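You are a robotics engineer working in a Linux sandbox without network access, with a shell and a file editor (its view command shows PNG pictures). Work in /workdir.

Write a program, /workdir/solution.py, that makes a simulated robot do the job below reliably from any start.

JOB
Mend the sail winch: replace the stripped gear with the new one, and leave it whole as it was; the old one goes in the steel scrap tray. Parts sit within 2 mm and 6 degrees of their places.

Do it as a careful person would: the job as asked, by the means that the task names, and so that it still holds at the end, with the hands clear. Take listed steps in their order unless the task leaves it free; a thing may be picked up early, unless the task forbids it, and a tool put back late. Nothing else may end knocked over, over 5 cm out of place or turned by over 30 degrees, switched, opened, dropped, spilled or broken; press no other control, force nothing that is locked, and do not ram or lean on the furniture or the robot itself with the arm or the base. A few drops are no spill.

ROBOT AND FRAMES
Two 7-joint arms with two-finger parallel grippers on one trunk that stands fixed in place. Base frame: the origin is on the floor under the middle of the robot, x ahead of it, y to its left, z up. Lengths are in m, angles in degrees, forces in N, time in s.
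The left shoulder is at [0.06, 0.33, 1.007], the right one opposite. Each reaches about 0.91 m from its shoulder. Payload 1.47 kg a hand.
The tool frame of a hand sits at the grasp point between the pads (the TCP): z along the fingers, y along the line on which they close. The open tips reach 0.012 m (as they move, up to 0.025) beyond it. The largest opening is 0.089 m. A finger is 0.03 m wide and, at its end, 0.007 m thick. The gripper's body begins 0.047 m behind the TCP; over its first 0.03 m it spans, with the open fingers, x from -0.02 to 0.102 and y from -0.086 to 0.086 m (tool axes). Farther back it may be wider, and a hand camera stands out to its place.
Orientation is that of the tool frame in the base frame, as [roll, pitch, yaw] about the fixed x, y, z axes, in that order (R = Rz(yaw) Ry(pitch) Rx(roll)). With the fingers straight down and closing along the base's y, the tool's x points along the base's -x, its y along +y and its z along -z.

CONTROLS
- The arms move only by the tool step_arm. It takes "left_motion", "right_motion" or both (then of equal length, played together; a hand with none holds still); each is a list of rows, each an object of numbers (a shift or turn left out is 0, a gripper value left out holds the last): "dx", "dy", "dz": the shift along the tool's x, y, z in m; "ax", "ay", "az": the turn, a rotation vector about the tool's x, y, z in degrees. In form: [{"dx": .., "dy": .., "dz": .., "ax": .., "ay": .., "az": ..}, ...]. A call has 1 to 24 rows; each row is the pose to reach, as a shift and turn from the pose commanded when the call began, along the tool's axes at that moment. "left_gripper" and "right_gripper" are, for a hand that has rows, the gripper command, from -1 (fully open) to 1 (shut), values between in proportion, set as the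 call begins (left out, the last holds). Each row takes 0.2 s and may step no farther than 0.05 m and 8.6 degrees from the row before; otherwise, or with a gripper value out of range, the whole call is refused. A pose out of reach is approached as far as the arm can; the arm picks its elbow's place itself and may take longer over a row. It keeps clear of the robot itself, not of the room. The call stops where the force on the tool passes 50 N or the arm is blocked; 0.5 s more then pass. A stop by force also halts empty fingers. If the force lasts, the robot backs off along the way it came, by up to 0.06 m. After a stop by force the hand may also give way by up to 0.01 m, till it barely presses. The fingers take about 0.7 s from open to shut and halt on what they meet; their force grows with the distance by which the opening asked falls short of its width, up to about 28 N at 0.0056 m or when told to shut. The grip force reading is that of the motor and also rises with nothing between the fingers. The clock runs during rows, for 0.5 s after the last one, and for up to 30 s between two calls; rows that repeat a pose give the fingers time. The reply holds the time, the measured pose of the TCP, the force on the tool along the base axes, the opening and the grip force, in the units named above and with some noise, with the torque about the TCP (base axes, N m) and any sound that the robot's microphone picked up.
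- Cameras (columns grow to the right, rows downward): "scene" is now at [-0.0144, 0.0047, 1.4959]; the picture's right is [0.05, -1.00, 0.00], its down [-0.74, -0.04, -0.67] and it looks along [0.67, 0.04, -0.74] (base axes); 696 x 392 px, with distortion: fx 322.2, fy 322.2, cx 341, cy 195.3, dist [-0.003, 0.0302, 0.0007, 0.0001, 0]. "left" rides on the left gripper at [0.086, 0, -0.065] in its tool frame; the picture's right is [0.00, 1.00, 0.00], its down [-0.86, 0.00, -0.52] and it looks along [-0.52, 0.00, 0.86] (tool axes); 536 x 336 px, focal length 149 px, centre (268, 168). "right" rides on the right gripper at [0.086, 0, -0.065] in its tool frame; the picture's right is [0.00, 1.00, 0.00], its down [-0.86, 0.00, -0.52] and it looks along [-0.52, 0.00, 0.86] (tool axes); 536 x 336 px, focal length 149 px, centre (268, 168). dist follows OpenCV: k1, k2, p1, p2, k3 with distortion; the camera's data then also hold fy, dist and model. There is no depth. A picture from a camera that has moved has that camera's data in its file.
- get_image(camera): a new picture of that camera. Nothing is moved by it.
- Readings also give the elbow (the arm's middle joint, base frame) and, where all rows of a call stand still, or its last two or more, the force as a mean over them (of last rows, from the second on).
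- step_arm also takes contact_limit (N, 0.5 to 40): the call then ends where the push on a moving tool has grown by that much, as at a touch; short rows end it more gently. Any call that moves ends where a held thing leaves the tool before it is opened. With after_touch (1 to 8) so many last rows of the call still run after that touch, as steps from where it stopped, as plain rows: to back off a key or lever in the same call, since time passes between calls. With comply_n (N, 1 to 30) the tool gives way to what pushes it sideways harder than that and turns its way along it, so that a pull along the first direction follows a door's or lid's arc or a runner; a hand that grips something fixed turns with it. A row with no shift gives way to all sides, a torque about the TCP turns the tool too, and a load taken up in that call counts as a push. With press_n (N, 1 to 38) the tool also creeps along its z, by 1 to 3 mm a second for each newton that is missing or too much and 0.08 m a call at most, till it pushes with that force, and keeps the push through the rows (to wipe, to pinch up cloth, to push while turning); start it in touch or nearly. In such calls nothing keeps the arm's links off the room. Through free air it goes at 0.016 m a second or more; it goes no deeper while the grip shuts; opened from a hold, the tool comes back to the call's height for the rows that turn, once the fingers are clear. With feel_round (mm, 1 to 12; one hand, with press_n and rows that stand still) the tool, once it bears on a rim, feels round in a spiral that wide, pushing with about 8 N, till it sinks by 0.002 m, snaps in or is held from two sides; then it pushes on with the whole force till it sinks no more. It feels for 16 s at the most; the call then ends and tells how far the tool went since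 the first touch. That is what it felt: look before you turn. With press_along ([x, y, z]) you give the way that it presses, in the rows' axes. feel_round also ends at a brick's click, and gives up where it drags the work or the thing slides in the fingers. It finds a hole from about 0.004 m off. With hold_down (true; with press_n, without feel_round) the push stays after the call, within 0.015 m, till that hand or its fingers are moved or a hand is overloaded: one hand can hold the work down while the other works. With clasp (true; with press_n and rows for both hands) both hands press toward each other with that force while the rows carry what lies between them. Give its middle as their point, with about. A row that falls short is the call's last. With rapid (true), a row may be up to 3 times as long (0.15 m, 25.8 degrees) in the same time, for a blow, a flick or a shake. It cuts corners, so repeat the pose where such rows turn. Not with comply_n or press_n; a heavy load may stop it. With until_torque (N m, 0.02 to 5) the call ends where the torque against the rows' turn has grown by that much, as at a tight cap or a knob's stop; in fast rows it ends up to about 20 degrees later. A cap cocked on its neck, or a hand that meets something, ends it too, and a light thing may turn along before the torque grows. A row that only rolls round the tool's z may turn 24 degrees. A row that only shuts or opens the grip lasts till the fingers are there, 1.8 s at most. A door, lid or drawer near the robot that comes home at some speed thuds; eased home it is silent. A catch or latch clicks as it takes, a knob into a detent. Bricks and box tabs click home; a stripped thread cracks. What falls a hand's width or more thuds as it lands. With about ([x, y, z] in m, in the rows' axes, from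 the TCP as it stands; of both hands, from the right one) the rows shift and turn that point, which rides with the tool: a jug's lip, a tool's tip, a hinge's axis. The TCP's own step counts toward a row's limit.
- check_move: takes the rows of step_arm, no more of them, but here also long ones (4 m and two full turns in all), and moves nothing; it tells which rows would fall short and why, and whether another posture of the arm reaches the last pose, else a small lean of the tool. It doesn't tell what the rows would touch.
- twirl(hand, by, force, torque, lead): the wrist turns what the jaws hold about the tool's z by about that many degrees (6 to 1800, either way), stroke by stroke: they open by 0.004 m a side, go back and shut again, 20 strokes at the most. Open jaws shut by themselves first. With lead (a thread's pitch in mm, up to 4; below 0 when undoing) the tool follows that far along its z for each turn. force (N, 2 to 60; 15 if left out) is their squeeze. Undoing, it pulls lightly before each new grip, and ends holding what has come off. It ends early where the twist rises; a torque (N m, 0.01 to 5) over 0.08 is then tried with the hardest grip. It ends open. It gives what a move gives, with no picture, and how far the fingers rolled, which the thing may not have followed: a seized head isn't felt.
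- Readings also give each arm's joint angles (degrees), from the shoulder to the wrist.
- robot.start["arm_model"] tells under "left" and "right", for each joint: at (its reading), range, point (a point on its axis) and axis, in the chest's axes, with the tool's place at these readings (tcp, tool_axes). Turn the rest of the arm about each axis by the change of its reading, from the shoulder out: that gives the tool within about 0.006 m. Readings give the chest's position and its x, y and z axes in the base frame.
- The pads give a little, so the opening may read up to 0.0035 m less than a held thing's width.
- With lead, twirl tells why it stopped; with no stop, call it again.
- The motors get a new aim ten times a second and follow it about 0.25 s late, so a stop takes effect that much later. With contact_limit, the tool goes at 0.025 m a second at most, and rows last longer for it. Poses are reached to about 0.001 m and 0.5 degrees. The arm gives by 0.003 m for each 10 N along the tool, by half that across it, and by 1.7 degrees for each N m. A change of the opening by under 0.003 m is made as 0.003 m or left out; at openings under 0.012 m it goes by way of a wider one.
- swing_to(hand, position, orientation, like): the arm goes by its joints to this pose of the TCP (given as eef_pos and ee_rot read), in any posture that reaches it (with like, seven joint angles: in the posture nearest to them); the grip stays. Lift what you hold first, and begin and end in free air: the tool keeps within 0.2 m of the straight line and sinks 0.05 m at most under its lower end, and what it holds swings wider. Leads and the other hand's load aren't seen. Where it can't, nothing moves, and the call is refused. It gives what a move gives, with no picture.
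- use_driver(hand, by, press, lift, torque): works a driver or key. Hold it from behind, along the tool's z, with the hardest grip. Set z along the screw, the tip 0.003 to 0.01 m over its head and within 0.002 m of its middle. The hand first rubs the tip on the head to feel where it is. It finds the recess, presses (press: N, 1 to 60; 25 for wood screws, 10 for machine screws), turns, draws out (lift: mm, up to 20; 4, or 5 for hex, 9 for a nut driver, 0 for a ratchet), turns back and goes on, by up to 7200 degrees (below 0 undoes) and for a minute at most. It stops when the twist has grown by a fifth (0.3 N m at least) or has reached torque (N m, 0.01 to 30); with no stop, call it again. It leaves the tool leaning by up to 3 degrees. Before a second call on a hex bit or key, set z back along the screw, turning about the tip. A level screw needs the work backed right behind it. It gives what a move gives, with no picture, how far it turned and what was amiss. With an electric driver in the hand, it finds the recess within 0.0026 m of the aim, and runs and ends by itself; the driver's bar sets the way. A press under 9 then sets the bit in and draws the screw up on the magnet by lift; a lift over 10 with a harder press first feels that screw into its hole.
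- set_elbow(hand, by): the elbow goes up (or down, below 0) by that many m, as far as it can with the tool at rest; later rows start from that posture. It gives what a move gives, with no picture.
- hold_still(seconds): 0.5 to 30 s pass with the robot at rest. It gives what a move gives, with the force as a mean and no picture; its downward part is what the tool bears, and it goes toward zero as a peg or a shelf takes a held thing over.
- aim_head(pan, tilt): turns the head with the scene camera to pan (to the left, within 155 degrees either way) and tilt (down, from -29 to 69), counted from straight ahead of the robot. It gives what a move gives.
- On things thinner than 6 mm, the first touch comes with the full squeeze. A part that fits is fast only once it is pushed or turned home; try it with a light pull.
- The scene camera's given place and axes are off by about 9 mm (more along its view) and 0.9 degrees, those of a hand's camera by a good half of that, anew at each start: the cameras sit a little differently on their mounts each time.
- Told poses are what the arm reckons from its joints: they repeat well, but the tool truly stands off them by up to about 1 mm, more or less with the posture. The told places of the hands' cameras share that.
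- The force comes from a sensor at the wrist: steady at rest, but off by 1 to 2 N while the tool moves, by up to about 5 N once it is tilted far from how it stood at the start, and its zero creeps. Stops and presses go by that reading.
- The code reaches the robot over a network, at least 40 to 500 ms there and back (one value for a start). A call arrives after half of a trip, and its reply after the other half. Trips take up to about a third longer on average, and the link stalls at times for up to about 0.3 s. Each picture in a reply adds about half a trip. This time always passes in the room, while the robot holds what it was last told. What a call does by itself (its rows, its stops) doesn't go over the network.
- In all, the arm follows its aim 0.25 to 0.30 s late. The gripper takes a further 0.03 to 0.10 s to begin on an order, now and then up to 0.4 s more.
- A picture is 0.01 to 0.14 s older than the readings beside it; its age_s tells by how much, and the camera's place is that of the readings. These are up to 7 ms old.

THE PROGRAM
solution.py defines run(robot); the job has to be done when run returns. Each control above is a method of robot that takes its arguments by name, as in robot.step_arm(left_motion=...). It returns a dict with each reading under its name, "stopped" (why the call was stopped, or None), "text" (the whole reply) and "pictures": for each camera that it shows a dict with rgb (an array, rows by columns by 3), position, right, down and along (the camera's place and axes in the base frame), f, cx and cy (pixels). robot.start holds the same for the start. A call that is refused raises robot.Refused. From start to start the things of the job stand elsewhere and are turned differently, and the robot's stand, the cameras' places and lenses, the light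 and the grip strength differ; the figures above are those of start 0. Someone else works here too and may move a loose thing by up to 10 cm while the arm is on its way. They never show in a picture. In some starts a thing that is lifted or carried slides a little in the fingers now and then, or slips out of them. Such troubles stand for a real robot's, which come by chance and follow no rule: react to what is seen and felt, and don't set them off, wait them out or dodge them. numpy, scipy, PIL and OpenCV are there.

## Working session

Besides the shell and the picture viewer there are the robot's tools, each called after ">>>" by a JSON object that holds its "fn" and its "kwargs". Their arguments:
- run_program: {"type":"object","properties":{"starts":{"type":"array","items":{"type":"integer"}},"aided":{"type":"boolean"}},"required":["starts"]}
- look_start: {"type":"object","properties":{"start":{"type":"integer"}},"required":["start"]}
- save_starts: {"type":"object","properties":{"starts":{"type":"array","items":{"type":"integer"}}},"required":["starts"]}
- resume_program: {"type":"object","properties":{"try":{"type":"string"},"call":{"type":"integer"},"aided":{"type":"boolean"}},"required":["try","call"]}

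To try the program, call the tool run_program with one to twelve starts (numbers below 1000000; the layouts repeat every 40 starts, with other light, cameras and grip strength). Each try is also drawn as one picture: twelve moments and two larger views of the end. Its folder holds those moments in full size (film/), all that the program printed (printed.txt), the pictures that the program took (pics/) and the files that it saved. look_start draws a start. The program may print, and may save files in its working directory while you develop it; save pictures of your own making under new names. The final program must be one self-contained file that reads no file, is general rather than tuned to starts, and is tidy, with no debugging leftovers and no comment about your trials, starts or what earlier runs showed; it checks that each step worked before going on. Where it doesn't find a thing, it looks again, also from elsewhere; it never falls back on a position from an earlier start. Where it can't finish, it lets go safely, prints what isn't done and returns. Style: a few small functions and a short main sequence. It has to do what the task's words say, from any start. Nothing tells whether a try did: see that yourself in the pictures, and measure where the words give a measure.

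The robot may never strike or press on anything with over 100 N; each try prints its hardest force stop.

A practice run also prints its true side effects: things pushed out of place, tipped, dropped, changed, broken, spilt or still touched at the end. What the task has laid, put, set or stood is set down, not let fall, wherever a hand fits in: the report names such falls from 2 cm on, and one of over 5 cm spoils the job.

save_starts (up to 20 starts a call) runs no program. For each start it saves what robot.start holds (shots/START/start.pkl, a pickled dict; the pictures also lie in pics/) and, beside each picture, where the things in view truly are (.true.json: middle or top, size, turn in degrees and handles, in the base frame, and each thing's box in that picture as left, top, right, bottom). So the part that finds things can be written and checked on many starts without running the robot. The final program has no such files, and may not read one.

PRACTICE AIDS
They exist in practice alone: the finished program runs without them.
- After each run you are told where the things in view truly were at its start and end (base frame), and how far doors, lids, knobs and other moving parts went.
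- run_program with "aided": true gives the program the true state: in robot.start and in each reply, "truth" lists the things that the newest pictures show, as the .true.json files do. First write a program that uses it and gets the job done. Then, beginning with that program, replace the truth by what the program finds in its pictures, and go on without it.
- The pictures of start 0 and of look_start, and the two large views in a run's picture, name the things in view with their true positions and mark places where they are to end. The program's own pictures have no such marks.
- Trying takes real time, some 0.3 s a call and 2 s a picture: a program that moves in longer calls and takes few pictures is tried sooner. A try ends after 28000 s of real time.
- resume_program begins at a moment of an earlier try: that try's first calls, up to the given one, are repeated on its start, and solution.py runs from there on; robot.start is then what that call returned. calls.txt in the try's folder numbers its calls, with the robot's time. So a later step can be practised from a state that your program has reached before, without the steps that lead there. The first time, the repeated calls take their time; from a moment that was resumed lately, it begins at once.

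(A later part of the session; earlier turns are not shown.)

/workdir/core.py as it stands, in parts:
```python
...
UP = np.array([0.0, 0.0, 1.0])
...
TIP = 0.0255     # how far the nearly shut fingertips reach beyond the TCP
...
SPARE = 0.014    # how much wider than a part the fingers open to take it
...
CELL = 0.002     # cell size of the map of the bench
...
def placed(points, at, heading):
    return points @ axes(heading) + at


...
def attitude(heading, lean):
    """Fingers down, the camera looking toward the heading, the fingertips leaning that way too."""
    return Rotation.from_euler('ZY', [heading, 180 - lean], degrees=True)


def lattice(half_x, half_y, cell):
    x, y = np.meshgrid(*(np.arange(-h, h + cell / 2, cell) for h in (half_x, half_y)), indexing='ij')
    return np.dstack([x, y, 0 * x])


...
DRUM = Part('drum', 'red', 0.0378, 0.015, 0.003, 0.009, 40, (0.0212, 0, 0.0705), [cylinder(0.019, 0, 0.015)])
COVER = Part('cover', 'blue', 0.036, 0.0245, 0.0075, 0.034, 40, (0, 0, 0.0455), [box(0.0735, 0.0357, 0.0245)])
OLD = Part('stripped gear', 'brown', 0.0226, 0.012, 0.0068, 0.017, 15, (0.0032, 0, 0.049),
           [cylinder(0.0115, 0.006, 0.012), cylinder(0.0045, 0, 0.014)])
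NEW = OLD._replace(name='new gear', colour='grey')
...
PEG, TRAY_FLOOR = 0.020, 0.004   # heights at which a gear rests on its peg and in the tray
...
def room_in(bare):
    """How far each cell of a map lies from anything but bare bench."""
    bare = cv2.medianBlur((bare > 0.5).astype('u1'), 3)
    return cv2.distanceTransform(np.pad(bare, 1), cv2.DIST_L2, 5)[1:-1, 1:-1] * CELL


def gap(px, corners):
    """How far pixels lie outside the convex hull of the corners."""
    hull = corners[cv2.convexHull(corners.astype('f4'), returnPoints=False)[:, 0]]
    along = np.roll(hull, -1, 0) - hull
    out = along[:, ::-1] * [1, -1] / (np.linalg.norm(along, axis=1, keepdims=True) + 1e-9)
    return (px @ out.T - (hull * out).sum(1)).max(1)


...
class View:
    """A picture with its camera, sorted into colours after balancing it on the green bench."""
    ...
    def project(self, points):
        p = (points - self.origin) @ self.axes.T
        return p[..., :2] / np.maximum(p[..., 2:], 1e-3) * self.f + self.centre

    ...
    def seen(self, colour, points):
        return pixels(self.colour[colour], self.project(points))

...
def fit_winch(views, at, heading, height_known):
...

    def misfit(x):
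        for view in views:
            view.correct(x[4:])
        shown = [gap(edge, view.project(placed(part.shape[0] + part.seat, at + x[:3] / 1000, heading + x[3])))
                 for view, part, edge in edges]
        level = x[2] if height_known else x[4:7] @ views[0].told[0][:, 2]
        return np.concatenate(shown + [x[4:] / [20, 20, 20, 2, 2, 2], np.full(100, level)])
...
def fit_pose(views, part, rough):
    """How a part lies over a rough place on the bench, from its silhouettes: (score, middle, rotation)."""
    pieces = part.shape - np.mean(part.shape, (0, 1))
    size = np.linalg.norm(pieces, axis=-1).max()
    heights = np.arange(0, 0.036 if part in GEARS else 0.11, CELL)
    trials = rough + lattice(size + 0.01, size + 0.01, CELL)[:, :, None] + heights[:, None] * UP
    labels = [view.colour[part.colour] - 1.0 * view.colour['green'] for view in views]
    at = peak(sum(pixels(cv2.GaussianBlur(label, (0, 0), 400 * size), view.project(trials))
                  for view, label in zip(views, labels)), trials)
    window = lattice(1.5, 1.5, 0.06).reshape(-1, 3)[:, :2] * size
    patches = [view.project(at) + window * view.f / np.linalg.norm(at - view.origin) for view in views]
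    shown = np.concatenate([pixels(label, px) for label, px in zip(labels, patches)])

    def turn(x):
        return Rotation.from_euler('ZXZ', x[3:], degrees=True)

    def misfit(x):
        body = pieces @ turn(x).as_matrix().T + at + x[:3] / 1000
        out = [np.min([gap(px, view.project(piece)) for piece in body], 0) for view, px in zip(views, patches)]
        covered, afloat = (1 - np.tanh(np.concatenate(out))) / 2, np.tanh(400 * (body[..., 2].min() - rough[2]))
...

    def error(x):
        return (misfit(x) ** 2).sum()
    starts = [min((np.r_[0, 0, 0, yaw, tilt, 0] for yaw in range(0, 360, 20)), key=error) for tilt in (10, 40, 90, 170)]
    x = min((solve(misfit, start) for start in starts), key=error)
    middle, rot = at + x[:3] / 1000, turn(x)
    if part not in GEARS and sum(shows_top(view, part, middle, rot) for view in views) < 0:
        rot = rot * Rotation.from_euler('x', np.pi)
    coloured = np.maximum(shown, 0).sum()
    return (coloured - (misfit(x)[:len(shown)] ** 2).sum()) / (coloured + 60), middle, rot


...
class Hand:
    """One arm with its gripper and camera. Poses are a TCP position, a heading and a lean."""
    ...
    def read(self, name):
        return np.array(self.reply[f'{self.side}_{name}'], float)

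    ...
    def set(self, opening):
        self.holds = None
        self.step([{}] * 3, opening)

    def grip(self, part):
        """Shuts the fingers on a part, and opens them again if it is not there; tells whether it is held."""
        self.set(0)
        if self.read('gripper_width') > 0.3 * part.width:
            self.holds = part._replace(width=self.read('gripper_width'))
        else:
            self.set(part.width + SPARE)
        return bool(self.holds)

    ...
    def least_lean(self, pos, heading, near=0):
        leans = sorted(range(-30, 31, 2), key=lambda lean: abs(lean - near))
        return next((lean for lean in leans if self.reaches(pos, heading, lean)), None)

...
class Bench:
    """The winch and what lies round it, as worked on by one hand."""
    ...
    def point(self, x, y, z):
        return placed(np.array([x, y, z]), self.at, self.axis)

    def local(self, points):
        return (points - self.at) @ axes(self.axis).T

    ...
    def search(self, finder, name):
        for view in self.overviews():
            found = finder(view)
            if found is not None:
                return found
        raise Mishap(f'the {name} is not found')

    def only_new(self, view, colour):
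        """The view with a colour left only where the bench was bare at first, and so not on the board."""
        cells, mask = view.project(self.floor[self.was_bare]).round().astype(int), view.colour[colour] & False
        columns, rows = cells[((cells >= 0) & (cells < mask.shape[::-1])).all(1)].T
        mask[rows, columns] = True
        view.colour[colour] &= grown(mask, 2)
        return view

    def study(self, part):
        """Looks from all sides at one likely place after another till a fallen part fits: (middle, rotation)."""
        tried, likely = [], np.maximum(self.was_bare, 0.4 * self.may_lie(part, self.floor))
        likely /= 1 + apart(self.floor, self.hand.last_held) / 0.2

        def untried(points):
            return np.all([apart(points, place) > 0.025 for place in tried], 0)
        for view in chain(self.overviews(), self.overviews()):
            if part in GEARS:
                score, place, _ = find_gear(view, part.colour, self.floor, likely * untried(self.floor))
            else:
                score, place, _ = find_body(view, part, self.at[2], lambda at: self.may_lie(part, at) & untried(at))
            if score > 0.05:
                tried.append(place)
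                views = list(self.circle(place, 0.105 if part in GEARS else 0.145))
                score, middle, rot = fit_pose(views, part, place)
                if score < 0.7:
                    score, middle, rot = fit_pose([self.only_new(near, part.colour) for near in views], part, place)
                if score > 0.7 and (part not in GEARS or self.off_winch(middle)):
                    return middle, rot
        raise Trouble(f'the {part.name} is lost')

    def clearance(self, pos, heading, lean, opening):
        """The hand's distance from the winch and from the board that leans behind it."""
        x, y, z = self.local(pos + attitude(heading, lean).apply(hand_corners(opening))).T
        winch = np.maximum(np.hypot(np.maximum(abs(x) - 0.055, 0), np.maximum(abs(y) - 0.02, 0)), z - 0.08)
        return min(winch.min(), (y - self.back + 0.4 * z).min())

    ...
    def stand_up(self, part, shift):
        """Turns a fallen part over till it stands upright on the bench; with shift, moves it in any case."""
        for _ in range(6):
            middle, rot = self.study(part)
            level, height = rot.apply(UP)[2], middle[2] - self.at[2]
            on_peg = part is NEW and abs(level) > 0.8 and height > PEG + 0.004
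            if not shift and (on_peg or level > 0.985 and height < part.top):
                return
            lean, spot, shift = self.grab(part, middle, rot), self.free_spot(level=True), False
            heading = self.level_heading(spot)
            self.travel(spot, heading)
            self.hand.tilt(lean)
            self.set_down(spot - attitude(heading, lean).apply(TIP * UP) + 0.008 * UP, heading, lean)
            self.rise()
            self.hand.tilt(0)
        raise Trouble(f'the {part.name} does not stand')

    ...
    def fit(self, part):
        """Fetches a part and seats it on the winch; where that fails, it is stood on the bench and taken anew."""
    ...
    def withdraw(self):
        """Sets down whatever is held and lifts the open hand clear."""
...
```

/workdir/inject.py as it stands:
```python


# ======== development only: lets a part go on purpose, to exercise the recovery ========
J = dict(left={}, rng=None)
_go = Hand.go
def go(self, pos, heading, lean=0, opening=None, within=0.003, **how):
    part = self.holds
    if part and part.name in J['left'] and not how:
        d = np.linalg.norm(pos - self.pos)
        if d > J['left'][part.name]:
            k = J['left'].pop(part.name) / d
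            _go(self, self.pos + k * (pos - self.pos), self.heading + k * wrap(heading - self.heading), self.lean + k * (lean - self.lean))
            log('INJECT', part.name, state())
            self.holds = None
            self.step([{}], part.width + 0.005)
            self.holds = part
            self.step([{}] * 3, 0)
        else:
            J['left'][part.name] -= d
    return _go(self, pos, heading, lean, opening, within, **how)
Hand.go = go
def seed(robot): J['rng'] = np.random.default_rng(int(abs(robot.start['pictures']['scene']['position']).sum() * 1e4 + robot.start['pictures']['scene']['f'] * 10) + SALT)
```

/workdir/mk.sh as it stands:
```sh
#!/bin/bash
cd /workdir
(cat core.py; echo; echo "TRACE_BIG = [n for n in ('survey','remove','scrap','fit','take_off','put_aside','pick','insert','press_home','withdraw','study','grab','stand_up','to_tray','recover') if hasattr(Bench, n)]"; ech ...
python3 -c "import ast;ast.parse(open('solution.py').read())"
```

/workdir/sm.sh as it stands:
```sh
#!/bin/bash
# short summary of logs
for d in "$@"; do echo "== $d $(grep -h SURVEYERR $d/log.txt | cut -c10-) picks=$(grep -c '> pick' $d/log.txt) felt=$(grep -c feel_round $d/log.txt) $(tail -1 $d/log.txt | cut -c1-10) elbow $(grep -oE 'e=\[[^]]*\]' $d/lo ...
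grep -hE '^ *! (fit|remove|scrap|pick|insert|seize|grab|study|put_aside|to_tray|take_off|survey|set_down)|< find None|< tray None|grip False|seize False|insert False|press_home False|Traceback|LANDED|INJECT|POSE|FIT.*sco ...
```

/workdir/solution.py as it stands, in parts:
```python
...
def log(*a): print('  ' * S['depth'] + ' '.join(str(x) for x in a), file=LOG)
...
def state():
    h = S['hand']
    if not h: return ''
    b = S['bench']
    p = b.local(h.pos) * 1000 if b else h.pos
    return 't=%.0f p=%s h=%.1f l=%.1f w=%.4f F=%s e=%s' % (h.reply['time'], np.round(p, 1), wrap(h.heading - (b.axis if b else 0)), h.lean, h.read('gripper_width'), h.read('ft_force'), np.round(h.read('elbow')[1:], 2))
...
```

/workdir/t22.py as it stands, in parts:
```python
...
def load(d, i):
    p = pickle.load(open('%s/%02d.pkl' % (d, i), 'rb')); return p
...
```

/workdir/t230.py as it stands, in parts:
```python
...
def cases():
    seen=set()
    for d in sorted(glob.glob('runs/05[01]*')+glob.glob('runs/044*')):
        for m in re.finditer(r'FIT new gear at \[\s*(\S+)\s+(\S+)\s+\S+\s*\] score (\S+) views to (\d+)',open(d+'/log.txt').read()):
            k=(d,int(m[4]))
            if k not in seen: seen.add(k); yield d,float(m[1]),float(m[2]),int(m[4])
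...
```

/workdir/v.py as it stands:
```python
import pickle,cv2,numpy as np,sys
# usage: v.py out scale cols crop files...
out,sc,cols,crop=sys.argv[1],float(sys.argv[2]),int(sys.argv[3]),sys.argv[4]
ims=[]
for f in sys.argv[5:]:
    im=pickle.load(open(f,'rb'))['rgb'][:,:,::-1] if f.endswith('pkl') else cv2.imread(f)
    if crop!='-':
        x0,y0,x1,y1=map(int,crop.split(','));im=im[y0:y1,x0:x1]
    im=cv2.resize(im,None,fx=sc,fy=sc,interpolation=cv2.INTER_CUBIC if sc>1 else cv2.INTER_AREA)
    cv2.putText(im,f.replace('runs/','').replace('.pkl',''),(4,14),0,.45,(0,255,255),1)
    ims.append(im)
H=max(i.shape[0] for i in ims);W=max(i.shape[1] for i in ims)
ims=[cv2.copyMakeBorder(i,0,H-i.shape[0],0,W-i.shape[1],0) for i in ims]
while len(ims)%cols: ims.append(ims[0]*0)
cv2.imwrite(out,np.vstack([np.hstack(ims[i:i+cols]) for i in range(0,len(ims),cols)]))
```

```bash
cd /workdir && python3 - <<'EOF'
s=open('core.py').read()
def rep(a,b):
    global s
    assert s.count(a)==1,(s.count(a),a)
    s=s.replace(a,b)
rep("""    patches = [view.project(at) + window * view.f / np.linalg.norm(at - view.origin) for view in views]
""","""    zooms = [view.f / np.linalg.norm(at - view.origin) for view in views]
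    patches = [view.project(at) + window * zoom for view, zoom in zip(views, zooms)]
""")
rep("""    def misfit(x):
        body = pieces @ turn(x).as_matrix().T + at + x[:3] / 1000
        out = [np.min([gap(px, view.project(piece)) for piece in body], 0) for view, px in zip(views, patches)]
        covered, afloat = (1 - np.tanh(np.concatenate(out))) / 2, np.tanh(400 * (body[..., 2].min() - rough[2]))
        return""","""    def posed(x):
        return pieces @ turn(x).as_matrix().T + at + x[:3] / 1000

    def outside(body):
        return np.concatenate([np.min([gap(px, view.project(piece)) for piece in body], 0)
                               for view, px in zip(views, patches)])

    def misfit(x):
        body = posed(x)
        covered, afloat = (1 - np.tanh(outside(body))) / 2, np.tanh(400 * (body[..., 2].min() - rough[2]))
        return""")
rep("""    coloured = np.maximum(shown, 0).sum()
    return (coloured - (misfit(x)[:len(shown)] ** 2).sum()) / (coloured + 60), middle, rot""",
"""    out = outside(posed(x)) / np.repeat(zooms, len(window))
    zones = out < 0, (out > 0.001) & (out < 0.006)
    filled, spilt = (np.maximum(shown, 0)[zone].sum() / max(zone.sum(), 1) for zone in zones)
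    return filled * (1 - spilt), middle, rot""")
rep("if score < 0.7:","if score < 0.57:")
rep("if score > 0.7 and","if score > 0.57 and")
rep("height > PEG + 0.004","height > PEG + 0.007")
rep("""        self.set(0)
        if self.read('gripper_width') > 0.3 * part.width:
            self.holds = part._replace(width=self.read('gripper_width'))
        else:
            self.set(part.width + SPARE)
""","""        with suppress(Trouble):
            self.set(0)
            if self.read('gripper_width') > 0.3 * part.width:
                self.holds = part._replace(width=self.read('gripper_width'))
        if not self.holds:
            self.set(part.width + SPARE)
""")
rep("opens them again if it is not there; tells","opens them again if they miss it or jam; tells")
open('core.py','w').write(s)
EOF
awk 'length>120' core.py; cat > t233.py <<'EOF'
import glob,pickle,os,re,sys,zlib,base64
import numpy as np, core as M
from multiprocessing import Pool
from t230 import cases
def one(c):
    d,x,y,n=c
    L=lambda i:pickle.load(open(d+'/%02d.pkl'%i,'rb'))
    P=[L(i) for i in range(n-3,n+1)]; p=P[0]
    b=M.Bench(None,p['at']); b.axis=p['axis']; rough=b.point(x/1000,y/1000,0)
    if '044' in d:
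        b.floor=M.placed(M.lattice(0.34,0.22,M.CELL),b.at,b.axis)
        b.was_bare=pickle.loads(zlib.decompress(base64.b64decode(re.search(r"b64decode\('(.*?)'",open('x9.py').read())[1])))['was_bare']
    else:
        b.floor=M.placed(M.lattice(0.4,0.22,M.CELL),b.at,b.axis); vs=[M.View(L(i),p['mount']) for i in range(1,8)]
        b.was_bare=M.room_in(np.max([v.seen('green',b.floor) for v in vs],0)-vs[-1].seen('grey',b.floor+0.012*M.UP))>0.005
    t=next((q['truth']['new gear'] for q in P if 'new gear' in q['truth']),None)
    tp=t and b.local(np.array(t['centre']))*1000
    true=t is not None and np.hypot(tp[0]-x,tp[1]-y)<35
    out=[]; vs=[M.View(q,p['mount']) for q in P]
    for k in (0,1):
        if k: vs=[b.only_new(v,'grey') for v in vs]
        s,m,r=M.fit_pose(vs,M.NEW,rough); m=b.local(m)*1000
        out.append('%.2f %s t%3.0f'%(s,(m-tp).round().astype(int) if true else m.round().astype(int),np.degrees(np.arccos(r.apply(M.UP)[2]))))
        if s>0.75: return true,None
    return true,'%s %d %s | %s'%(d[5:],n,'z%.0f t%d'%(tp[2],t['tilt']) if true else 'FALSE',' | '.join(out))
if __name__=='__main__':
    for t,l in sorted(Pool(2).map(one,list(cases()),1),key=lambda r:not r[0]):
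        if l or not t: print(l)
EOF
OMP_NUM_THREADS=1 OPENBLAS_NUM_THREADS=1 timeout 570 python3 t233.py
```

```text
051_start107 38 z8 t42 | 0.36 [ 0 27 35] t164 | 0.65 [0 0 1] t 32
051_start117 23 z20 t40 | 0.54 [-1  1  3] t170 | 0.34 [0 0 5] t 28
051_start117 33 z19 t0 | 0.60 [0 0 5] t179 | 0.33 [ 0 -1  7] t174
051_start129 23 z27 t0 | 0.71 [-1  0  4] t  3 | 0.31 [-1  0  9] t165
050_start100 23 FALSE | 0.48 [-192   -3    9] t 27 | 0.09 [-181  -12   25] t 34
050_start100 28 FALSE | 0.39 [99 25 21] t 14 | 0.24 [ 98 -18  44] t 24
050_start100 33 FALSE | 0.57 [-40   0  37] t  2 | 0.20 [-42  -3  40] t 29
050_start100 44 FALSE | 0.46 [-195   -4    9] t 26 | 0.08 [-182  -13   26] t 36
050_start100 49 FALSE | 0.47 [-193   -4    9] t 26 | 0.28 [-174    2    9] t 28
050_start100 54 FALSE | 0.57 [-39   0  39] t178 | 0.20 [-42  -3  40] t 27
050_start100 60 FALSE | 0.32 [112 -47  17] t 15 | 0.22 [ 91 -42  25] t 26
050_start100 65 FALSE | 0.36 [102  15  32] t165 | 0.22 [ 97 -19  43] t 25
050_start100 70 FALSE | 0.55 [-40   1  40] t177 | 0.21 [-42  -3  40] t 29
050_start100 76 FALSE | 0.42 [100 -48  16] t163 | 0.24 [ 90 -42  24] t 22
050_start100 81 FALSE | 0.35 [102  15  31] t165 | 0.22 [ 97 -21  42] t 21
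050_start100 86 FALSE | 0.56 [-39   1  39] t174 | 0.21 [-42  -3  40] t 30
050_start100 92 FALSE | 0.33 [112 -47  18] t 15 | 0.21 [ 92 -41  26] t 24
050_start100 97 FALSE | 0.41 [99 25 20] t 13 | 0.23 [ 98 -18  45] t 24
050_start100 102 FALSE | 0.56 [-39   1  40] t176 | 0.22 [-42  -3  40] t 29
050_start100 107 FALSE | 0.49 [-191   -3    9] t 26 | 0.09 [-184  -15   31] t 38
050_start103 41 FALSE | 0.48 [-108   95    8] t  7 | 0.10 [-102   92   12] t 93
050_start106 55 FALSE | 0.47 [-187   21    9] t 14 | 0.13 [-167   28   11] t 68
050_start109 54 FALSE | 0.45 [-185  -15    9] t 12 | 0.11 [-165   -4   11] t 69
050_start112 46 FALSE | 0.45 [-143   72    9] t 15 | 0.12 [-124   81    9] t 12
050_start115 41 FALSE | 0.50 [-109  107    9] t 13 | 0.10 [-92  99  11] t 67
050_start118 42 FALSE | 0.48 [-109   48    9] t 10 | 0.12 [-117   53   12] t 95
050_start226 41 FALSE | 0.44 [-188   21    9] t  9 | 0.10 [-168   28   11] t 61
```

```bash
cd /workdir && python3 - <<'EOF'
s=open('core.py').read()
def rep(a,b):
    global s
    assert s.count(a)==1,(s.count(a),a)
    s=s.replace(a,b)
rep("""                score, middle, rot = fit_pose(views, part, place)
                if score < 0.57:
                    score, middle, rot = fit_pose([self.only_new(near, part.colour) for near in views], part, place)
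                if score > 0.57 and""","""                fits = [fit_pose(views, part, place)]
                if fits[0][0] < 0.65:
                    fits.append(fit_pose([self.only_new(near, part.colour) for near in views], part, place))
                score, middle, rot = max(fits, key=lambda fit: fit[0])
                if score > 0.53 and""")
open('core.py','w').write(s)
EOF
cp core.py core_v8.py; cat > x12.py <<'EOF'
SALT = 11
_main = run
def run(robot):
    seed(robot); rng = J['rng']
    first = rng.uniform(0.002, 0.045)
    J['left'] = {NEW.name: first if rng.random() < 0.5 else rng.uniform(0.05, 0.2)}
    if rng.random() < 0.5:
        J['left'][(DRUM, COVER, OLD)[rng.integers(3)].name] = rng.uniform(0.05, 0.12)
    _main(robot)
EOF
./mk.sh; cat inject.py x12.py >> solution.py
```

```text
(no output)
```

>>> {"fn": "run_program", "kwargs": {"starts": [117,102,105,108,110,116,119,123], "aided": true}}

```text
start 117: the program ran to its end; ended at 605 s after 331 calls; force stops 0; side effects: none; picture: runs/052_start117/film.png
truly, at the start (base frame, m): new gear middle [0.664, -0.208, 0.767], turned -123.0 degrees; gear cover middle [0.705, -0.08, 0.798], turned -90.0 degrees; winch drum middle [0.705, -0.059, 0.818], turned -90.0 degrees; steel scrap tray top [0.725, 0.08, 0.744], turned -90.0 degrees; battery hatch middle [0.632, 0.259, 0.751], turned -90.0 degrees
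truly, at the end (base frame, m): new gear middle [0.705, -0.077, 0.796], turned 39.0 degrees; gear cover middle [0.705, -0.08, 0.798], turned -90.0 degrees; winch drum middle [0.705, -0.059, 0.818], turned -90.0 degrees; stripped gear middle [0.727, 0.08, 0.751], turned 14.0 degrees; steel scrap tray top [0.725, 0.08, 0.744], turned -90.0 degrees; peg block middle [0.665, -0.208, 0.755], turned -123.0 degrees; steel scrap tray middle [0.725, 0.08, 0.75], turned -90.0 degrees; leaflet middle [0.931, -0.135, 0.873], turned -89.0 degrees; crystal holder middle [0.745, 0.217, 0.761], turned -90.0 degrees; crystal block middle [0.745, 0.217, 0.748], turned -90.0 degrees; battery hatch middle [0.632, 0.259, 0.751], turned -90.0 degrees; radio module middle [0.74, 0.285, 0.754], turned -90.0 degrees

start 102: the program ran to its end; ended at 331 s after 239 calls; force stops 0; side effects: none; picture: runs/052_start102/film.png
truly, at the start (base frame, m): new gear middle [0.627, -0.278, 0.767], turned -83.0 degrees; gear cover middle [0.655, -0.08, 0.798], turned -90.0 degrees; winch drum middle [0.655, -0.059, 0.818], turned -90.0 degrees; steel scrap tray top [0.675, 0.08, 0.744], turned -90.0 degrees; battery hatch middle [0.582, 0.259, 0.751], turned -90.0 degrees; crystal holder middle [0.695, 0.217, 0.761], turned -90.0 degrees; steel scrap tray middle [0.675, 0.08, 0.75], turned -90.0 degrees; crystal block middle [0.695, 0.217, 0.748], turned -90.0 degrees; radio module middle [0.69, 0.285, 0.754], turned -90.0 degrees; peg block middle [0.627, -0.278, 0.755], turned -83.0 degrees
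truly, at the end (base frame, m): new gear middle [0.655, -0.077, 0.796], turned -75.0 degrees; gear cover middle [0.655, -0.08, 0.798], turned -90.0 degrees; winch drum middle [0.655, -0.059, 0.818], turned -91.0 degrees; stripped gear middle [0.674, 0.082, 0.751], turned 30.0 degrees; steel scrap tray top [0.675, 0.08, 0.744], turned -90.0 degrees; steel scrap tray middle [0.675, 0.08, 0.75], turned -90.0 degrees; leaflet middle [0.865, -0.025, 0.873], turned -100.0 degrees; peg block middle [0.627, -0.279, 0.755], turned -83.0 degrees; crystal holder middle [0.695, 0.217, 0.761], turned -90.0 degrees; crystal block middle [0.695, 0.217, 0.748], turned -90.0 degrees; battery hatch middle [0.582, 0.259, 0.751], turned -90.0 degrees; radio module middle [0.69, 0.285, 0.754], turned -90.0 degrees

start 105: the program ran to its end; ended at 157 s after 108 calls; force stops 0; side effects: none; picture: runs/052_start105/film.png
truly, at the start (base frame, m): new gear middle [0.577, -0.214, 0.767], turned -94.0 degrees; gear cover middle [0.655, -0.03, 0.798], turned -90.0 degrees; winch drum middle [0.655, -0.009, 0.818], turned -90.0 degrees; steel scrap tray top [0.675, 0.13, 0.744], turned -90.0 degrees; peg block middle [0.577, -0.214, 0.755], turned -94.0 degrees; battery hatch middle [0.582, 0.309, 0.751], turned -90.0 degrees
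truly, at the end (base frame, m): 
Stopped: the stripped gear is out of reach. Not done: scrap the stripped gear, fit the new gear, refit the cover, refit the drum, check the tray.

start 108: the program ran to its end; ended at 504 s after 357 calls; force stops 0; side effects: none; picture: runs/052_start108/film.png
truly, at the start (base frame, m): new gear middle [0.653, -0.237, 0.767], turned -61.0 degrees; gear cover middle [0.705, -0.08, 0.798], turned -90.0 degrees; winch drum middle [0.705, -0.059, 0.818], turned -90.0 degrees; steel scrap tray top [0.61, -0.065, 0.744], turned 60.0 degrees; battery hatch middle [0.632, 0.259, 0.751], turned -90.0 degrees
truly, at the end (base frame, m): new gear middle [0.705, -0.077, 0.796], turned -54.0 degrees; gear cover middle [0.705, -0.08, 0.798], turned -90.0 degrees; winch drum middle [0.705, -0.059, 0.818], turned -89.0 degrees; stripped gear middle [0.61, -0.064, 0.751], turned -91.0 degrees; steel scrap tray top [0.61, -0.065, 0.744], turned 60.0 degrees; steel scrap tray middle [0.61, -0.065, 0.75], turned 60.0 degrees; peg block middle [0.652, -0.237, 0.755], turned -61.0 degrees; leaflet middle [0.899, -0.049, 0.873], turned -86.0 degrees; crystal holder middle [0.745, 0.217, 0.761], turned -90.0 degrees; crystal block middle [0.745, 0.217, 0.748], turned -90.0 degrees; battery hatch middle [0.632, 0.259, 0.751], turned -90.0 degrees; radio module middle [0.74, 0.285, 0.754], turned -90.0 degrees

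start 110: the program ran to its end; ended at 379 s after 233 calls; force stops 0; side effects: none; picture: runs/052_start110/film.png
truly, at the start (base frame, m): new gear middle [0.571, -0.102, 0.767], turned -92.0 degrees; gear cover middle [0.655, -0.08, 0.798], turned -90.0 degrees; winch drum middle [0.655, -0.059, 0.818], turned -90.0 degrees; steel scrap tray top [0.675, 0.08, 0.744], turned -90.0 degrees; peg block middle [0.571, -0.102, 0.755], turned -92.0 degrees; battery hatch middle [0.582, 0.259, 0.751], turned -90.0 degrees
truly, at the end (base frame, m):

start 116: the program ran to its end; ended at 148 s after 101 calls; force stops 0; side effects: sw cover on the floor; picture: runs/052_start116/film.png
truly, at the start (base frame, m): new gear middle [0.627, -0.266, 0.767], turned -101.0 degrees; gear cover middle [0.655, -0.08, 0.798], turned -90.0 degrees; winch drum middle [0.655, -0.059, 0.818], turned -90.0 degrees; steel scrap tray top [0.675, 0.08, 0.744], turned -90.0 degrees; battery hatch middle [0.582, 0.259, 0.751], turned -90.0 degrees; steel scrap tray middle [0.675, 0.08, 0.75], turned -90.0 degrees; crystal holder middle [0.695, 0.217, 0.761], turned -90.0 degrees; crystal block middle [0.695, 0.217, 0.748], turned -90.0 degrees; peg block middle [0.627, -0.266, 0.755], turned -101.0 degrees; radio module middle [0.69, 0.285, 0.754], turned -90.0 degrees
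truly, at the end (base frame, m): new gear middle [0.627, -0.266, 0.767], turned -101.0 degrees; gear cover middle [0.588, 0.045, 0.018], turned 24.0 degrees; winch drum middle [0.548, -0.075, 0.747], turned -90.0 degrees; stripped gear middle [0.655, -0.077, 0.796], turned -90.0 degrees; steel scrap tray top [0.675, 0.08, 0.744], turned -90.0 degrees; peg block middle [0.627, -0.266, 0.755], turned -101.0 degrees; steel scrap tray middle [0.675, 0.08, 0.75], turned -90.0 degrees; leaflet middle [0.888, -0.126, 0.873], turned -92.0 degrees; crystal holder middle [0.695, 0.217, 0.761], turned -90.0 degrees; crystal block middle [0.695, 0.217, 0.748], turned -90.0 degrees; battery hatch middle [0.582, 0.259, 0.751], turned -90.0 degrees
Stopped: the cover is lost. Not done: take off the cover, scrap the stripped gear, fit the new gear, refit the cover, refit the drum, check the tray.

start 119: the program ran to its end; ended at 348 s after 173 calls; force stops 0; side effects: none; picture: runs/052_start119/film.png
truly, at the start (base frame, m): new gear middle [0.658, -0.415, 0.767], turned -71.0 degrees; gear cover middle [0.705, -0.23, 0.798], turned -90.0 degrees; winch drum middle [0.705, -0.209, 0.818], turned -90.0 degrees; steel scrap tray top [0.725, -0.07, 0.744], turned -90.0 degrees; battery hatch middle [0.632, 0.109, 0.751], turned -90.0 degrees
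truly, at the end (base frame, m): new gear middle [0.658, -0.415, 0.767], turned -71.0 degrees; gear cover middle [0.601, -0.142, 0.752], turned -90.0 degrees; winch drum middle [0.598, -0.228, 0.747], turned -90.0 degrees; stripped gear middle [0.81, -0.219, 0.747], turned 20.0 degrees; steel scrap tray top [0.725, -0.07, 0.744], turned -90.0 degrees; leaflet middle [0.919, -0.17, 0.873], turned -88.0 degrees; steel scrap tray middle [0.725, -0.07, 0.75], turned -90.0 degrees; peg block middle [0.658, -0.415, 0.755], turned -71.0 degrees; crystal holder middle [0.745, 0.067, 0.761], turned -90.0 degrees; crystal block middle [0.745, 0.067, 0.748], turned -90.0 degrees; radio module middle [0.74, 0.135, 0.754], turned -90.0 degrees; battery hatch middle [0.632, 0.109, 0.751], turned -90.0 degrees
Stopped: the stripped gear is not in the tray. Not done: scrap the stripped gear, fit the new gear, refit the cover, refit the drum, check the tray.

start 123: the program ran to its end; ended at 505 s after 289 calls; force stops 0; side effects: none; picture: runs/052_start123/film.png
truly, at the start (base frame, m): new gear middle [0.623, -0.24, 0.767], turned -115.0 degrees; gear cover middle [0.655, -0.08, 0.798], turned -90.0 degrees; winch drum middle [0.655, -0.059, 0.818], turned -90.0 degrees; steel scrap tray top [0.675, 0.08, 0.744], turned -90.0 degrees; peg block middle [0.623, -0.24, 0.755], turned -115.0 degrees; battery hatch middle [0.582, 0.259, 0.751], turned -90.0 degrees
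truly, at the end (base frame, m): new gear middle [0.655, -0.077, 0.796], turned 167.0 degrees; gear cover middle [0.655, -0.08, 0.798], turned -90.0 degrees; winch drum middle [0.655, -0.059, 0.818], turned -89.0 degrees; stripped gear middle [0.678, 0.083, 0.751], turned -1.0 degrees; steel scrap tray top [0.675, 0.08, 0.744], turned -90.0 degrees; peg block middle [0.623, -0.24, 0.755], turned -115.0 degrees; leaflet middle [0.857, -0.093, 0.873], turned -90.0 degrees; steel scrap tray middle [0.675, 0.08, 0.75], turned -90.0 degrees; crystal holder middle [0.695, 0.217, 0.761], turned -90.0 degrees; crystal block middle [0.695, 0.217, 0.748], turned -90.0 degrees; battery hatch middle [0.582, 0.259, 0.751], turned -90.0 degrees; radio module middle [0.69, 0.285, 0.754], turned -90.0 degrees
```

```bash
cd /workdir; N=9 ./sm.sh runs/052_start{117,108,110,116,123} | cut -c1-110; for s in 105 119; do echo "=== $s"; sed -n '/INJECT/,$p' runs/052_start$s/log.txt | tr -s ' ' | sed 's/ F=.*//' | cut -c1-150 | grep -vE '^ look|feel_top|take_off' | head -32; done; tail -4 runs/052_start110/log.txt | cut -c1-200
```

```text
== runs/052_start117  [ 0.1 -0.3  0.3] 0.26 picks=4 felt=2 END t=605  elbow -0.37 -0.14
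 INJECT new gear t=203 p=[-104.6 33.5 125. ]
 ! insert slip t=206 p=[-104.7 33.6 125.1]
 LANDED new gear 18 ([-70.0, 106.0, 7.0], 'tilt', 180, 'yaw', -153)
 POSE [-70. 105. 7.] tilt 175 ('true', [-70.0, 106.0, 7.0], 180)
 POSE [-193. 125. 9.] tilt 22 ('true', [-194.0, 125.0, 8.0], 39)
 POSE [-78. 112. 9.] tilt 4 ('true', [-78.0, 113.0, 7.0], 0)
 < find None 
== runs/052_start108  [-0.5  0.3 -0.4] -0.04 picks=4 felt=0 END t=504  elbow -0.35 -0.08
 INJECT cover t=92 p=[-67.2 -19.3 125.2]
 ! put_aside slip t=95 p=[-67.5 -19.4 125.1]
 LANDED cover 10 None
 POSE [-169. -56. 16.] tilt 175 None
 POSE [-93. 125. 23.] tilt 100 ('true', [-93.0, 124.0, 18.0], 90)
 POSE [209. 108. 16.] tilt 10 ('true', [208.0, 108.0, 12.0], 0)
 INJECT new gear t=321 p=[-155.2 52.2 81.9]
 ! insert slip t=323 p=[-155.2 52.2 81.8]
 LANDED new gear 34 ([-157.0, 53.0, 27.0], 'tilt', 0, 'yaw', 35)
== runs/052_start110  [-0.2  0.6 -0.1] -0.08 picks=4 felt=1 END t=379  elbow -0.23 -0.12
 INJECT stripped gear t=150 p=[ 26.5 -2.3 124.9]
 ! to_tray slip t=154 p=[ 26.2 -2.2 124.8]
 LANDED stripped gear 11 ([66.0, -86.0, 7.0], 'tilt', 180, 'yaw', -108)
 < seize False t=189 p=[ 66.7 -78.7 52.3]
== runs/052_start116  [ 0.7  0.9 -0.5] 0.42 picks=0 felt=0 END t=148  elbow -0.26 -0.16
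 INJECT cover t=99 p=[-38.1 40.4 125.2]
 ! put_aside slip t=101 p=[-38.4 40.1 125.1]
 LANDED cover 10 ([125.0, 65.0, -721.0], 'tilt', 90, 'yaw', 114)
 ! study Trouble('the cover is lost') t=146 p=[-49.8 80.7 220.6]
! remove Trouble('the cover is lost') t=146 p=[-49.8 80.7 220.6]
Stopped: the cover is lost. Not done: take off the cover, scrap the stripped gear, fit the new gear, refit the
== runs/052_start123  [ 1.1  0.4 -1.1] -0.13 picks=4 felt=2 END t=505  elbow -0.35 -0.14
 INJECT new gear t=187 p=[-33.4 7. 124.5]
 ! insert slip t=190 p=[-32.9 7.2 124.7]
 LANDED new gear 18 ([-182.0, -47.0, 9.0], 'tilt', 39, 'yaw', -144)
 POSE [-181. -47. 9.] tilt 31 ('true', [-182.0, -47.0, 9.0], 39)
 POSE [ 89. 104. 9.] tilt 4 ('true', [88.0, 103.0, 8.0], 0)
=== 105
=== 119
 INJECT stripped gear t=162 p=[ 34.7 -3.5 125. ] h=5.9 l=-3.3 w=0.0229
 ! to_tray Mishap('a part slipped out of the fingers') t=166 p=[ 34.7 -3.5 124.9] h=5.8 l=-3.2 w=0.0000
 LANDED stripped gear 11 ([8.0, -101.0, 7.0], 'tilt', 0, 'yaw', 110)
 < tray ([ 0.7251 -0.0683 0.7441], False) 
 > pick (stripped gear)
 < find ([ 0.8067 -0.2225 0.7361], 0) 
 err [-0.5 -0.7 -3.9] 160.0 tilt 0
 < plan ([ 0.8016 -0.2211 0.7679], 344.8645, 12) 
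 < find ([ 0.8067 -0.2225 0.7361], 0) 
 err [-0.5 -0.7 -3.9] 160.0 tilt 0
 < plan ([ 0.8016 -0.2211 0.7679], 344.8645, 12) 
 < find ([ 0.8067 -0.2225 0.7361], 0) 
 err [-0.5 -0.7 -3.9] 160.0 tilt 0
 < plan ([ 0.8016 -0.2211 0.7679], 344.8645, 12) 
 < find ([ 0.8067 -0.2225 0.7361], 0) 
 err [-0.5 -0.7 -3.9] 160.0 tilt 0
 < plan ([ 0.8016 -0.2211 0.7679], 344.8645, 12) 
 . {'contact_limit': 4} touch t=199 p=[ 8.9 -98. 43.2] h=-104.8 l=12.3 w=0.0363
 < grip False t=207 p=[ 9.1 -97.6 44.8] h=-105.3 l=11.9 w=0.0366
 ! seize Mishap('the stripped gear is not gripped') t=207 p=[ 9.1 -97.6 44.8] h=-105.3 l=11.9 w=0.0366
 ! pick Mishap('the stripped gear is not gripped') t=207 p=[ 9.1 -97.6 44.8] h=-105.3 l=11.9 w=0.0366
 < tray ([ 0.7251 -0.0683 0.7441], False) 
 > pick (stripped gear)
 < find ([ 0.8067 -0.2225 0.7361], 0) 
 err [-0.5 -0.7 -3.9] 160.0 tilt 0
 < plan ([ 0.8016 -0.2211 0.7679], 344.8645, 12) 
 < find ([ 0.8067 -0.2225 0.7361], 0) 
 err [-0.5 -0.7 -3.9] 160.0 tilt 0
 < plan ([ 0.8016 -0.2211 0.7679], 344.8645, 12) 
 < find ([ 0.8067 -0.2225 0.7361], 0) 
 err [-0.5 -0.7 -3.9] 160.0 tilt 0
 < plan ([ 0.8016 -0.2211 0.7679], 344.8645, 12) 
< scrap None t=376 p=[ -0.1  39.7 220.6] h=90.1 l=-0.2 w=0.0883 F=[-0.3  0.2 -0.1] e=[-0.23  1.24]
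> withdraw ()
< withdraw None t=379 p=[ -0.1  39.6 220.6] h=90.0 l=-0.2 w=0.0883 F=[0.  0.  0.1] e=[-0.23  1.24]
END t=379 p=[ -0.1  39.6 220.6] h=90.0 l=-0.2 w=0.0883 F=[0.  0.  0.1] e=[-0.23  1.24]
```

View /workdir/runs/052_start110/film.png

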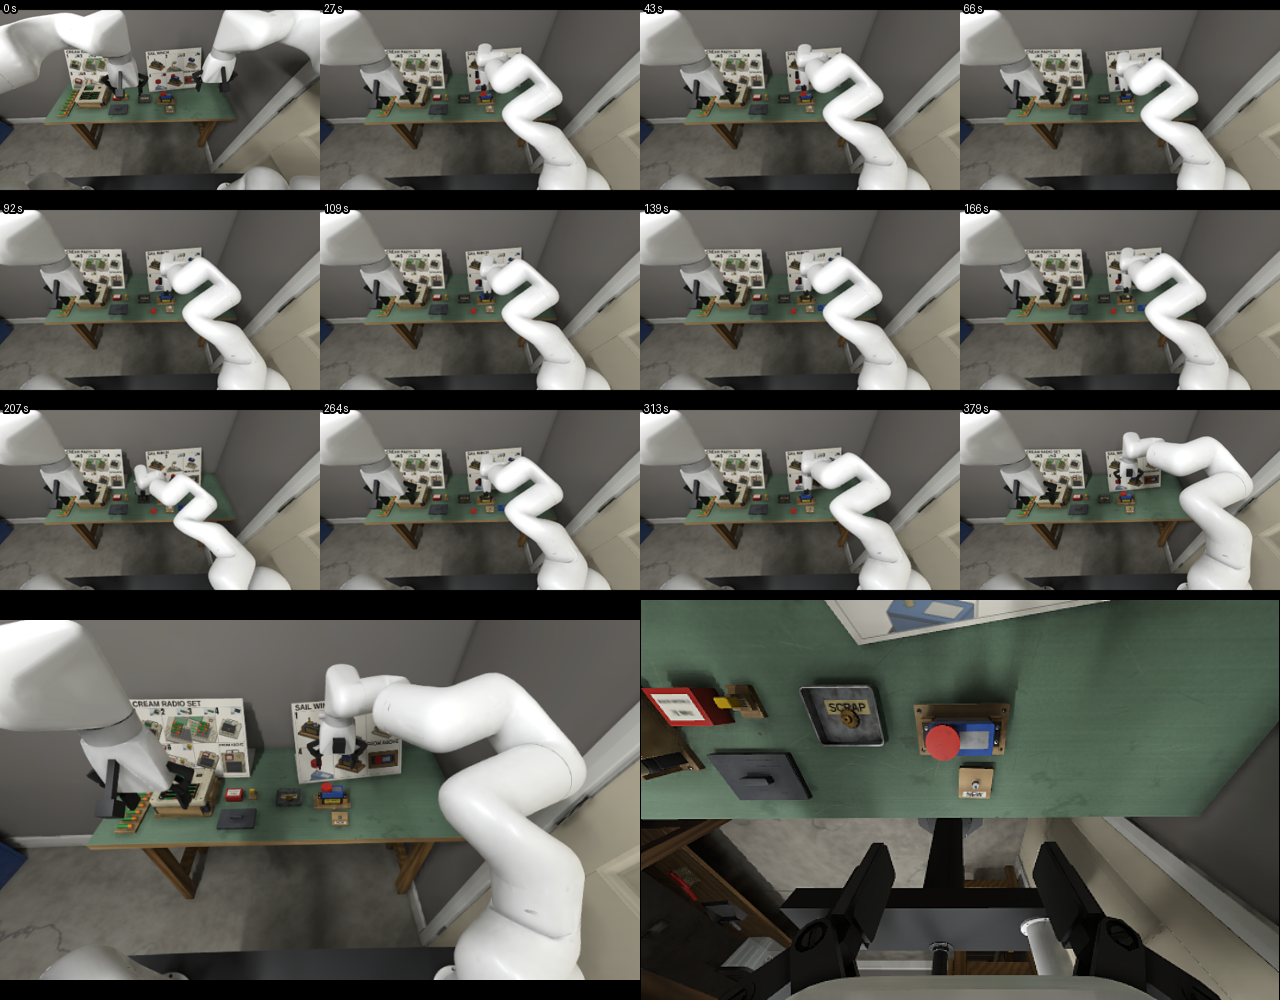

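```bash
cd /workdir; grep SURVEY runs/052_start105/log.txt; sed -n '/> scrap/,$p' runs/052_start105/log.txt | tr -s ' ' | cut -c1-170 | head -40; ls runs/052_start105/*.pkl | tail -4; python3 v.py /tmp/a.png 1.1 2 - $(ls runs/052_start105/*.pkl | tail -4)
```

```text
SURVEY [ 0.6545 -0.0301  0.7397] 90.03927518247357 [-4.25  1.66  4.17 -0.19  0.28 -0.06] back -0.14399999999999993
SURVEYERR [-0.1  0.5 -0.3] 0.04
> scrap (True)
 look 10
 < tray ([0.6744 0.1319 0.7437], False) 
 > take_off (stripped gear)
 . {'contact_limit': 2} touch t=115 p=[ 2.9 0.1 86.8] h=0.1 l=0.0 w=0.0141 F=[ 0.2 -0.3 0.5] e=[-0.17 1.16]
 . {'contact_limit': 2} touch t=118 p=[ 3.1 -0.4 86.7] h=0.1 l=0.0 w=0.0141 F=[0.1 0. 0.4] e=[-0.18 1.16]
 < feel_top 0.0002 t=118 p=[ 3.1 -0.4 86.7] h=0.1 l=0.0 w=0.0141 F=[0.1 0. 0.4] e=[-0.18 1.16]
 < grip True t=127 p=[ 3.2 -0.7 81.8] h=0.3 l=-0.0 w=0.0229 F=[-0.2 0. -0.5] e=[-0.17 1.15]
 < take_off 0.0002 t=130 p=[ 3.2 -0.2 125.3] h=0.2 l=-0.0 w=0.0229 F=[ 0.1 -0.1 -0.3] e=[-0.18 1.17]
 > to_tray ([0.6744 0.1319 0.7437])
 < plan ([0.6691 0.1288 0.7753], 210.0393, -14) 
 . {} heard: thud stopped in row 17 (right hand): the held thing left the tool; the commanded pose is now the measured one t=134 p=[159.4 -14.9 124.7] h=119.9 l=-14.1 w=0
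 ! to_tray Mishap('a part slipped out of the fingers') t=134 p=[159.4 -14.9 124.7] h=119.9 l=-14.1 w=0.0000 F=[ 0.1 -0.1 -0.4] e=[-0.16 1.11]
 look 11
 LANDED stripped gear 11 None
 < tray ([0.6744 0.1319 0.7437], False) 
 > take_off (stripped gear)
 < feel_top -0.0040 t=144 p=[ 3.2 -0.2 82.7] h=0.1 l=0.0 w=0.0137 F=[ 0.4 -0.1 -0.3] e=[-0.18 1.16]
 < take_off None t=144 p=[ 3.2 -0.2 82.7] h=0.1 l=0.0 w=0.0137 F=[ 0.4 -0.1 -0.3] e=[-0.18 1.16]
 > pick (stripped gear)
 look 12
 < find None 
 look 13
 < find None 
 look 14
 < find None 
 look 15
 < find ([0.7083 0.2979 0.7357], 0) 
 ! plan Trouble('the stripped gear is out of reach') t=155 p=[ 49.4 80.4 219.7] h=-0.2 l=0.3 w=0.0884 F=[ 0.1 -0.3 -0.3] e=[-0.19 1.23]
 ! pick Trouble('the stripped gear is out of reach') t=155 p=[ 49.4 80.4 219.7] h=-0.2 l=0.3 w=0.0884 F=[ 0.1 -0.3 -0.3] e=[-0.19 1.23]
! scrap Trouble('the stripped gear is out of reach') t=155 p=[ 49.4 80.4 219.7] h=-0.2 l=0.3 w=0.0884 F=[ 0.1 -0.3 -0.3] e=[-0.19 1.23]
> withdraw ()
< withdraw None t=156 p=[ 49.5 80.4 219.6] h=-0.0 l=0.3 w=0.0884 F=[ 0. -0.1 -0.4] e=[-0.19 1.23]
END t=156 p=[ 49.5 80.4 219.6] h=-0.0 l=0.3 w=0.0884 F=[ 0. -0.1 -0.4] e=[-0.19 1.23]
runs/052_start105/12.pkl
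runs/052_start105/13.pkl
runs/052_start105/14.pkl
runs/052_start105/15.pkl
```

View /tmp/a.png

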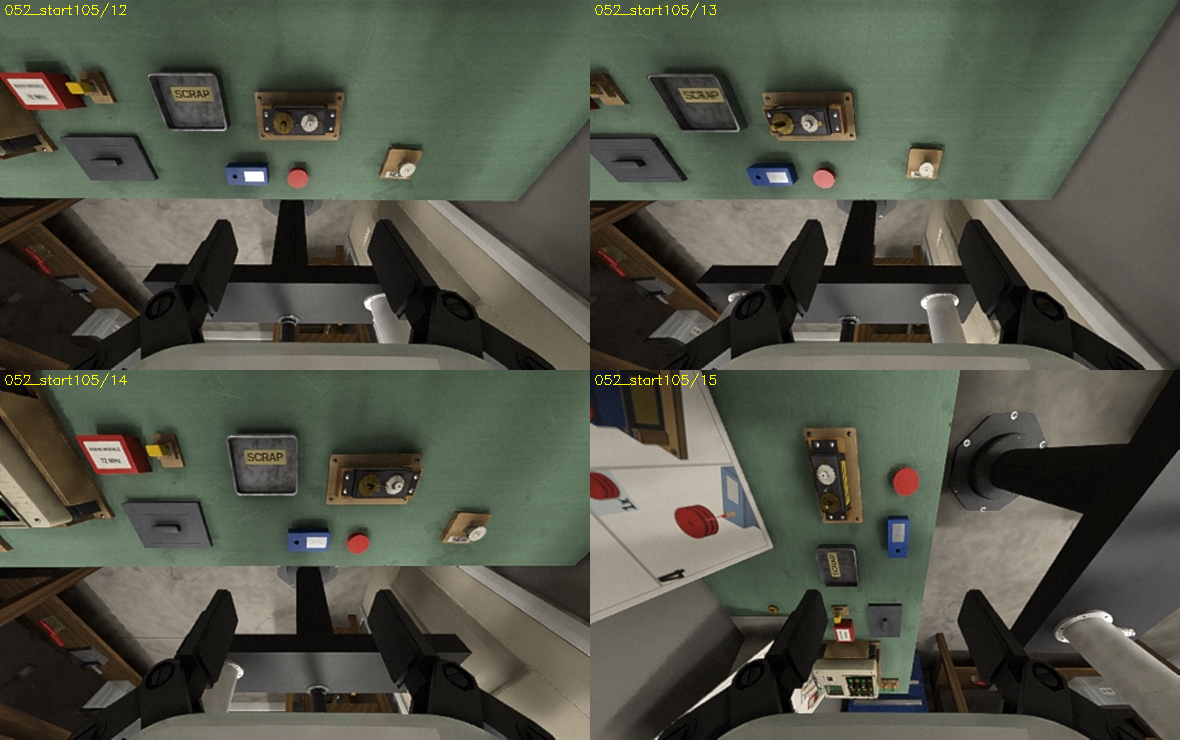

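```bash
cd /workdir && cat > mkres.py <<'EOF'
# usage: mkres.py run_dir 'steps'  -> appends a resume main to the debug build
import sys,pickle,zlib,base64,os
from core import *
d=sys.argv[1]; L=lambda i:pickle.load(open(d+'/%02d.pkl'%i,'rb')); p=L(9)
floor=placed(lattice(0.4,0.22,CELL),p['at'],p['axis']); vs=[View(L(i),p['mount']) for i in range(1,8)]
wb=room_in(np.max([v.seen('green',floor) for v in vs],0)-vs[-1].seen('grey',floor+0.012*UP))>0.005
ST=dict({k:p[k] for k in('at','axis','back','mount','side')},was_bare=wb)
os.system('./mk.sh')
open('solution.py','a').write('''
import zlib, base64
ST = pickle.loads(zlib.decompress(base64.b64decode(%r)))
def run(robot):
    h = Hand(robot, ST['side'], robot.start); h.mount = ST['mount']
    b = Bench(h, ST['at']); b.axis, b.back, b.was_bare = ST['axis'], ST['back'], ST['was_bare']
    b.floor = placed(lattice(0.4, 0.22, CELL), b.at, b.axis)
    try:
        %s
    except Trouble as e: print('Stopped', e)
    b.withdraw(); log('END', state())
'''%(base64.b64encode(zlib.compress(pickle.dumps(ST))).decode(),sys.argv[2]))
EOF
python3 - <<'EOF'
import pickle
from core import *
np.set_printoptions(precision=3,suppress=True)
p=pickle.load(open('runs/052_start119/12.pkl','rb'))
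h=Hand.__new__(Hand); h.side='right'; h.sign=-1
b=Bench(h,p['at']); b.axis=p['axis']; b.back=p['back']; print(b.back)
tips=b.point(0.008,-0.101,0.003)
for hd in range(0,360,15):
    row=[]
    for near in (0,-30,30):
        lean=h.least_lean(tips+(TIP+0.02)*UP,b.axis+hd,near)
        if lean is None: row.append('      -    '); continue
        pos=tips-attitude(b.axis+hd,lean).apply(TIP*UP)
        row.append('%3d:%+.3f'%(lean,b.clearance(pos,b.axis+hd,lean,0.0426)))
    print(hd,*row,sep='   ')
EOF
awk '$2>163 && $2<171' runs/052_start119/calls.txt; python3 v.py /tmp/a.png 1.1 2 - runs/052_start119/{12,15}.pkl
```

```text
-0.11399999999999991
0         -             -             -    
15         -             -             -    
30         -             -             -    
45   -18:-0.015   -30:-0.013   -18:-0.015
60   -12:-0.031   -30:-0.009   -12:-0.031
75   -12:-0.035   -30:-0.003   -12:-0.035
90   -10:-0.038   -30:+0.004   -10:-0.038
105   -10:-0.040   -30:-0.003   -10:-0.040
120   -10:-0.035   -30:-0.009   -10:-0.035
135   -12:-0.022   -30:-0.013   -12:-0.022
150   -16:-0.017   -30:-0.015   -16:-0.017
165   -30:-0.019   -30:-0.019   -30:-0.019
180         -             -             -    
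195         -             -             -    
210         -             -             -    
225    18:-0.015    18:-0.015    30:-0.013
240    12:-0.012    12:-0.012    30:-0.009
255    12:-0.006    12:-0.006    30:-0.003
270         -             -             -    
285         -             -             -    
300    10:-0.012    10:-0.012    30:-0.009
315    12:-0.016    12:-0.016    30:-0.013
330    16:-0.017    16:-0.017    30:-0.015
345    30:-0.019    30:-0.019    30:-0.019
88 163.9 s step_arm
89 165.8 s step_arm
90 169.2 s step_arm
91 169.7 s get_image
```

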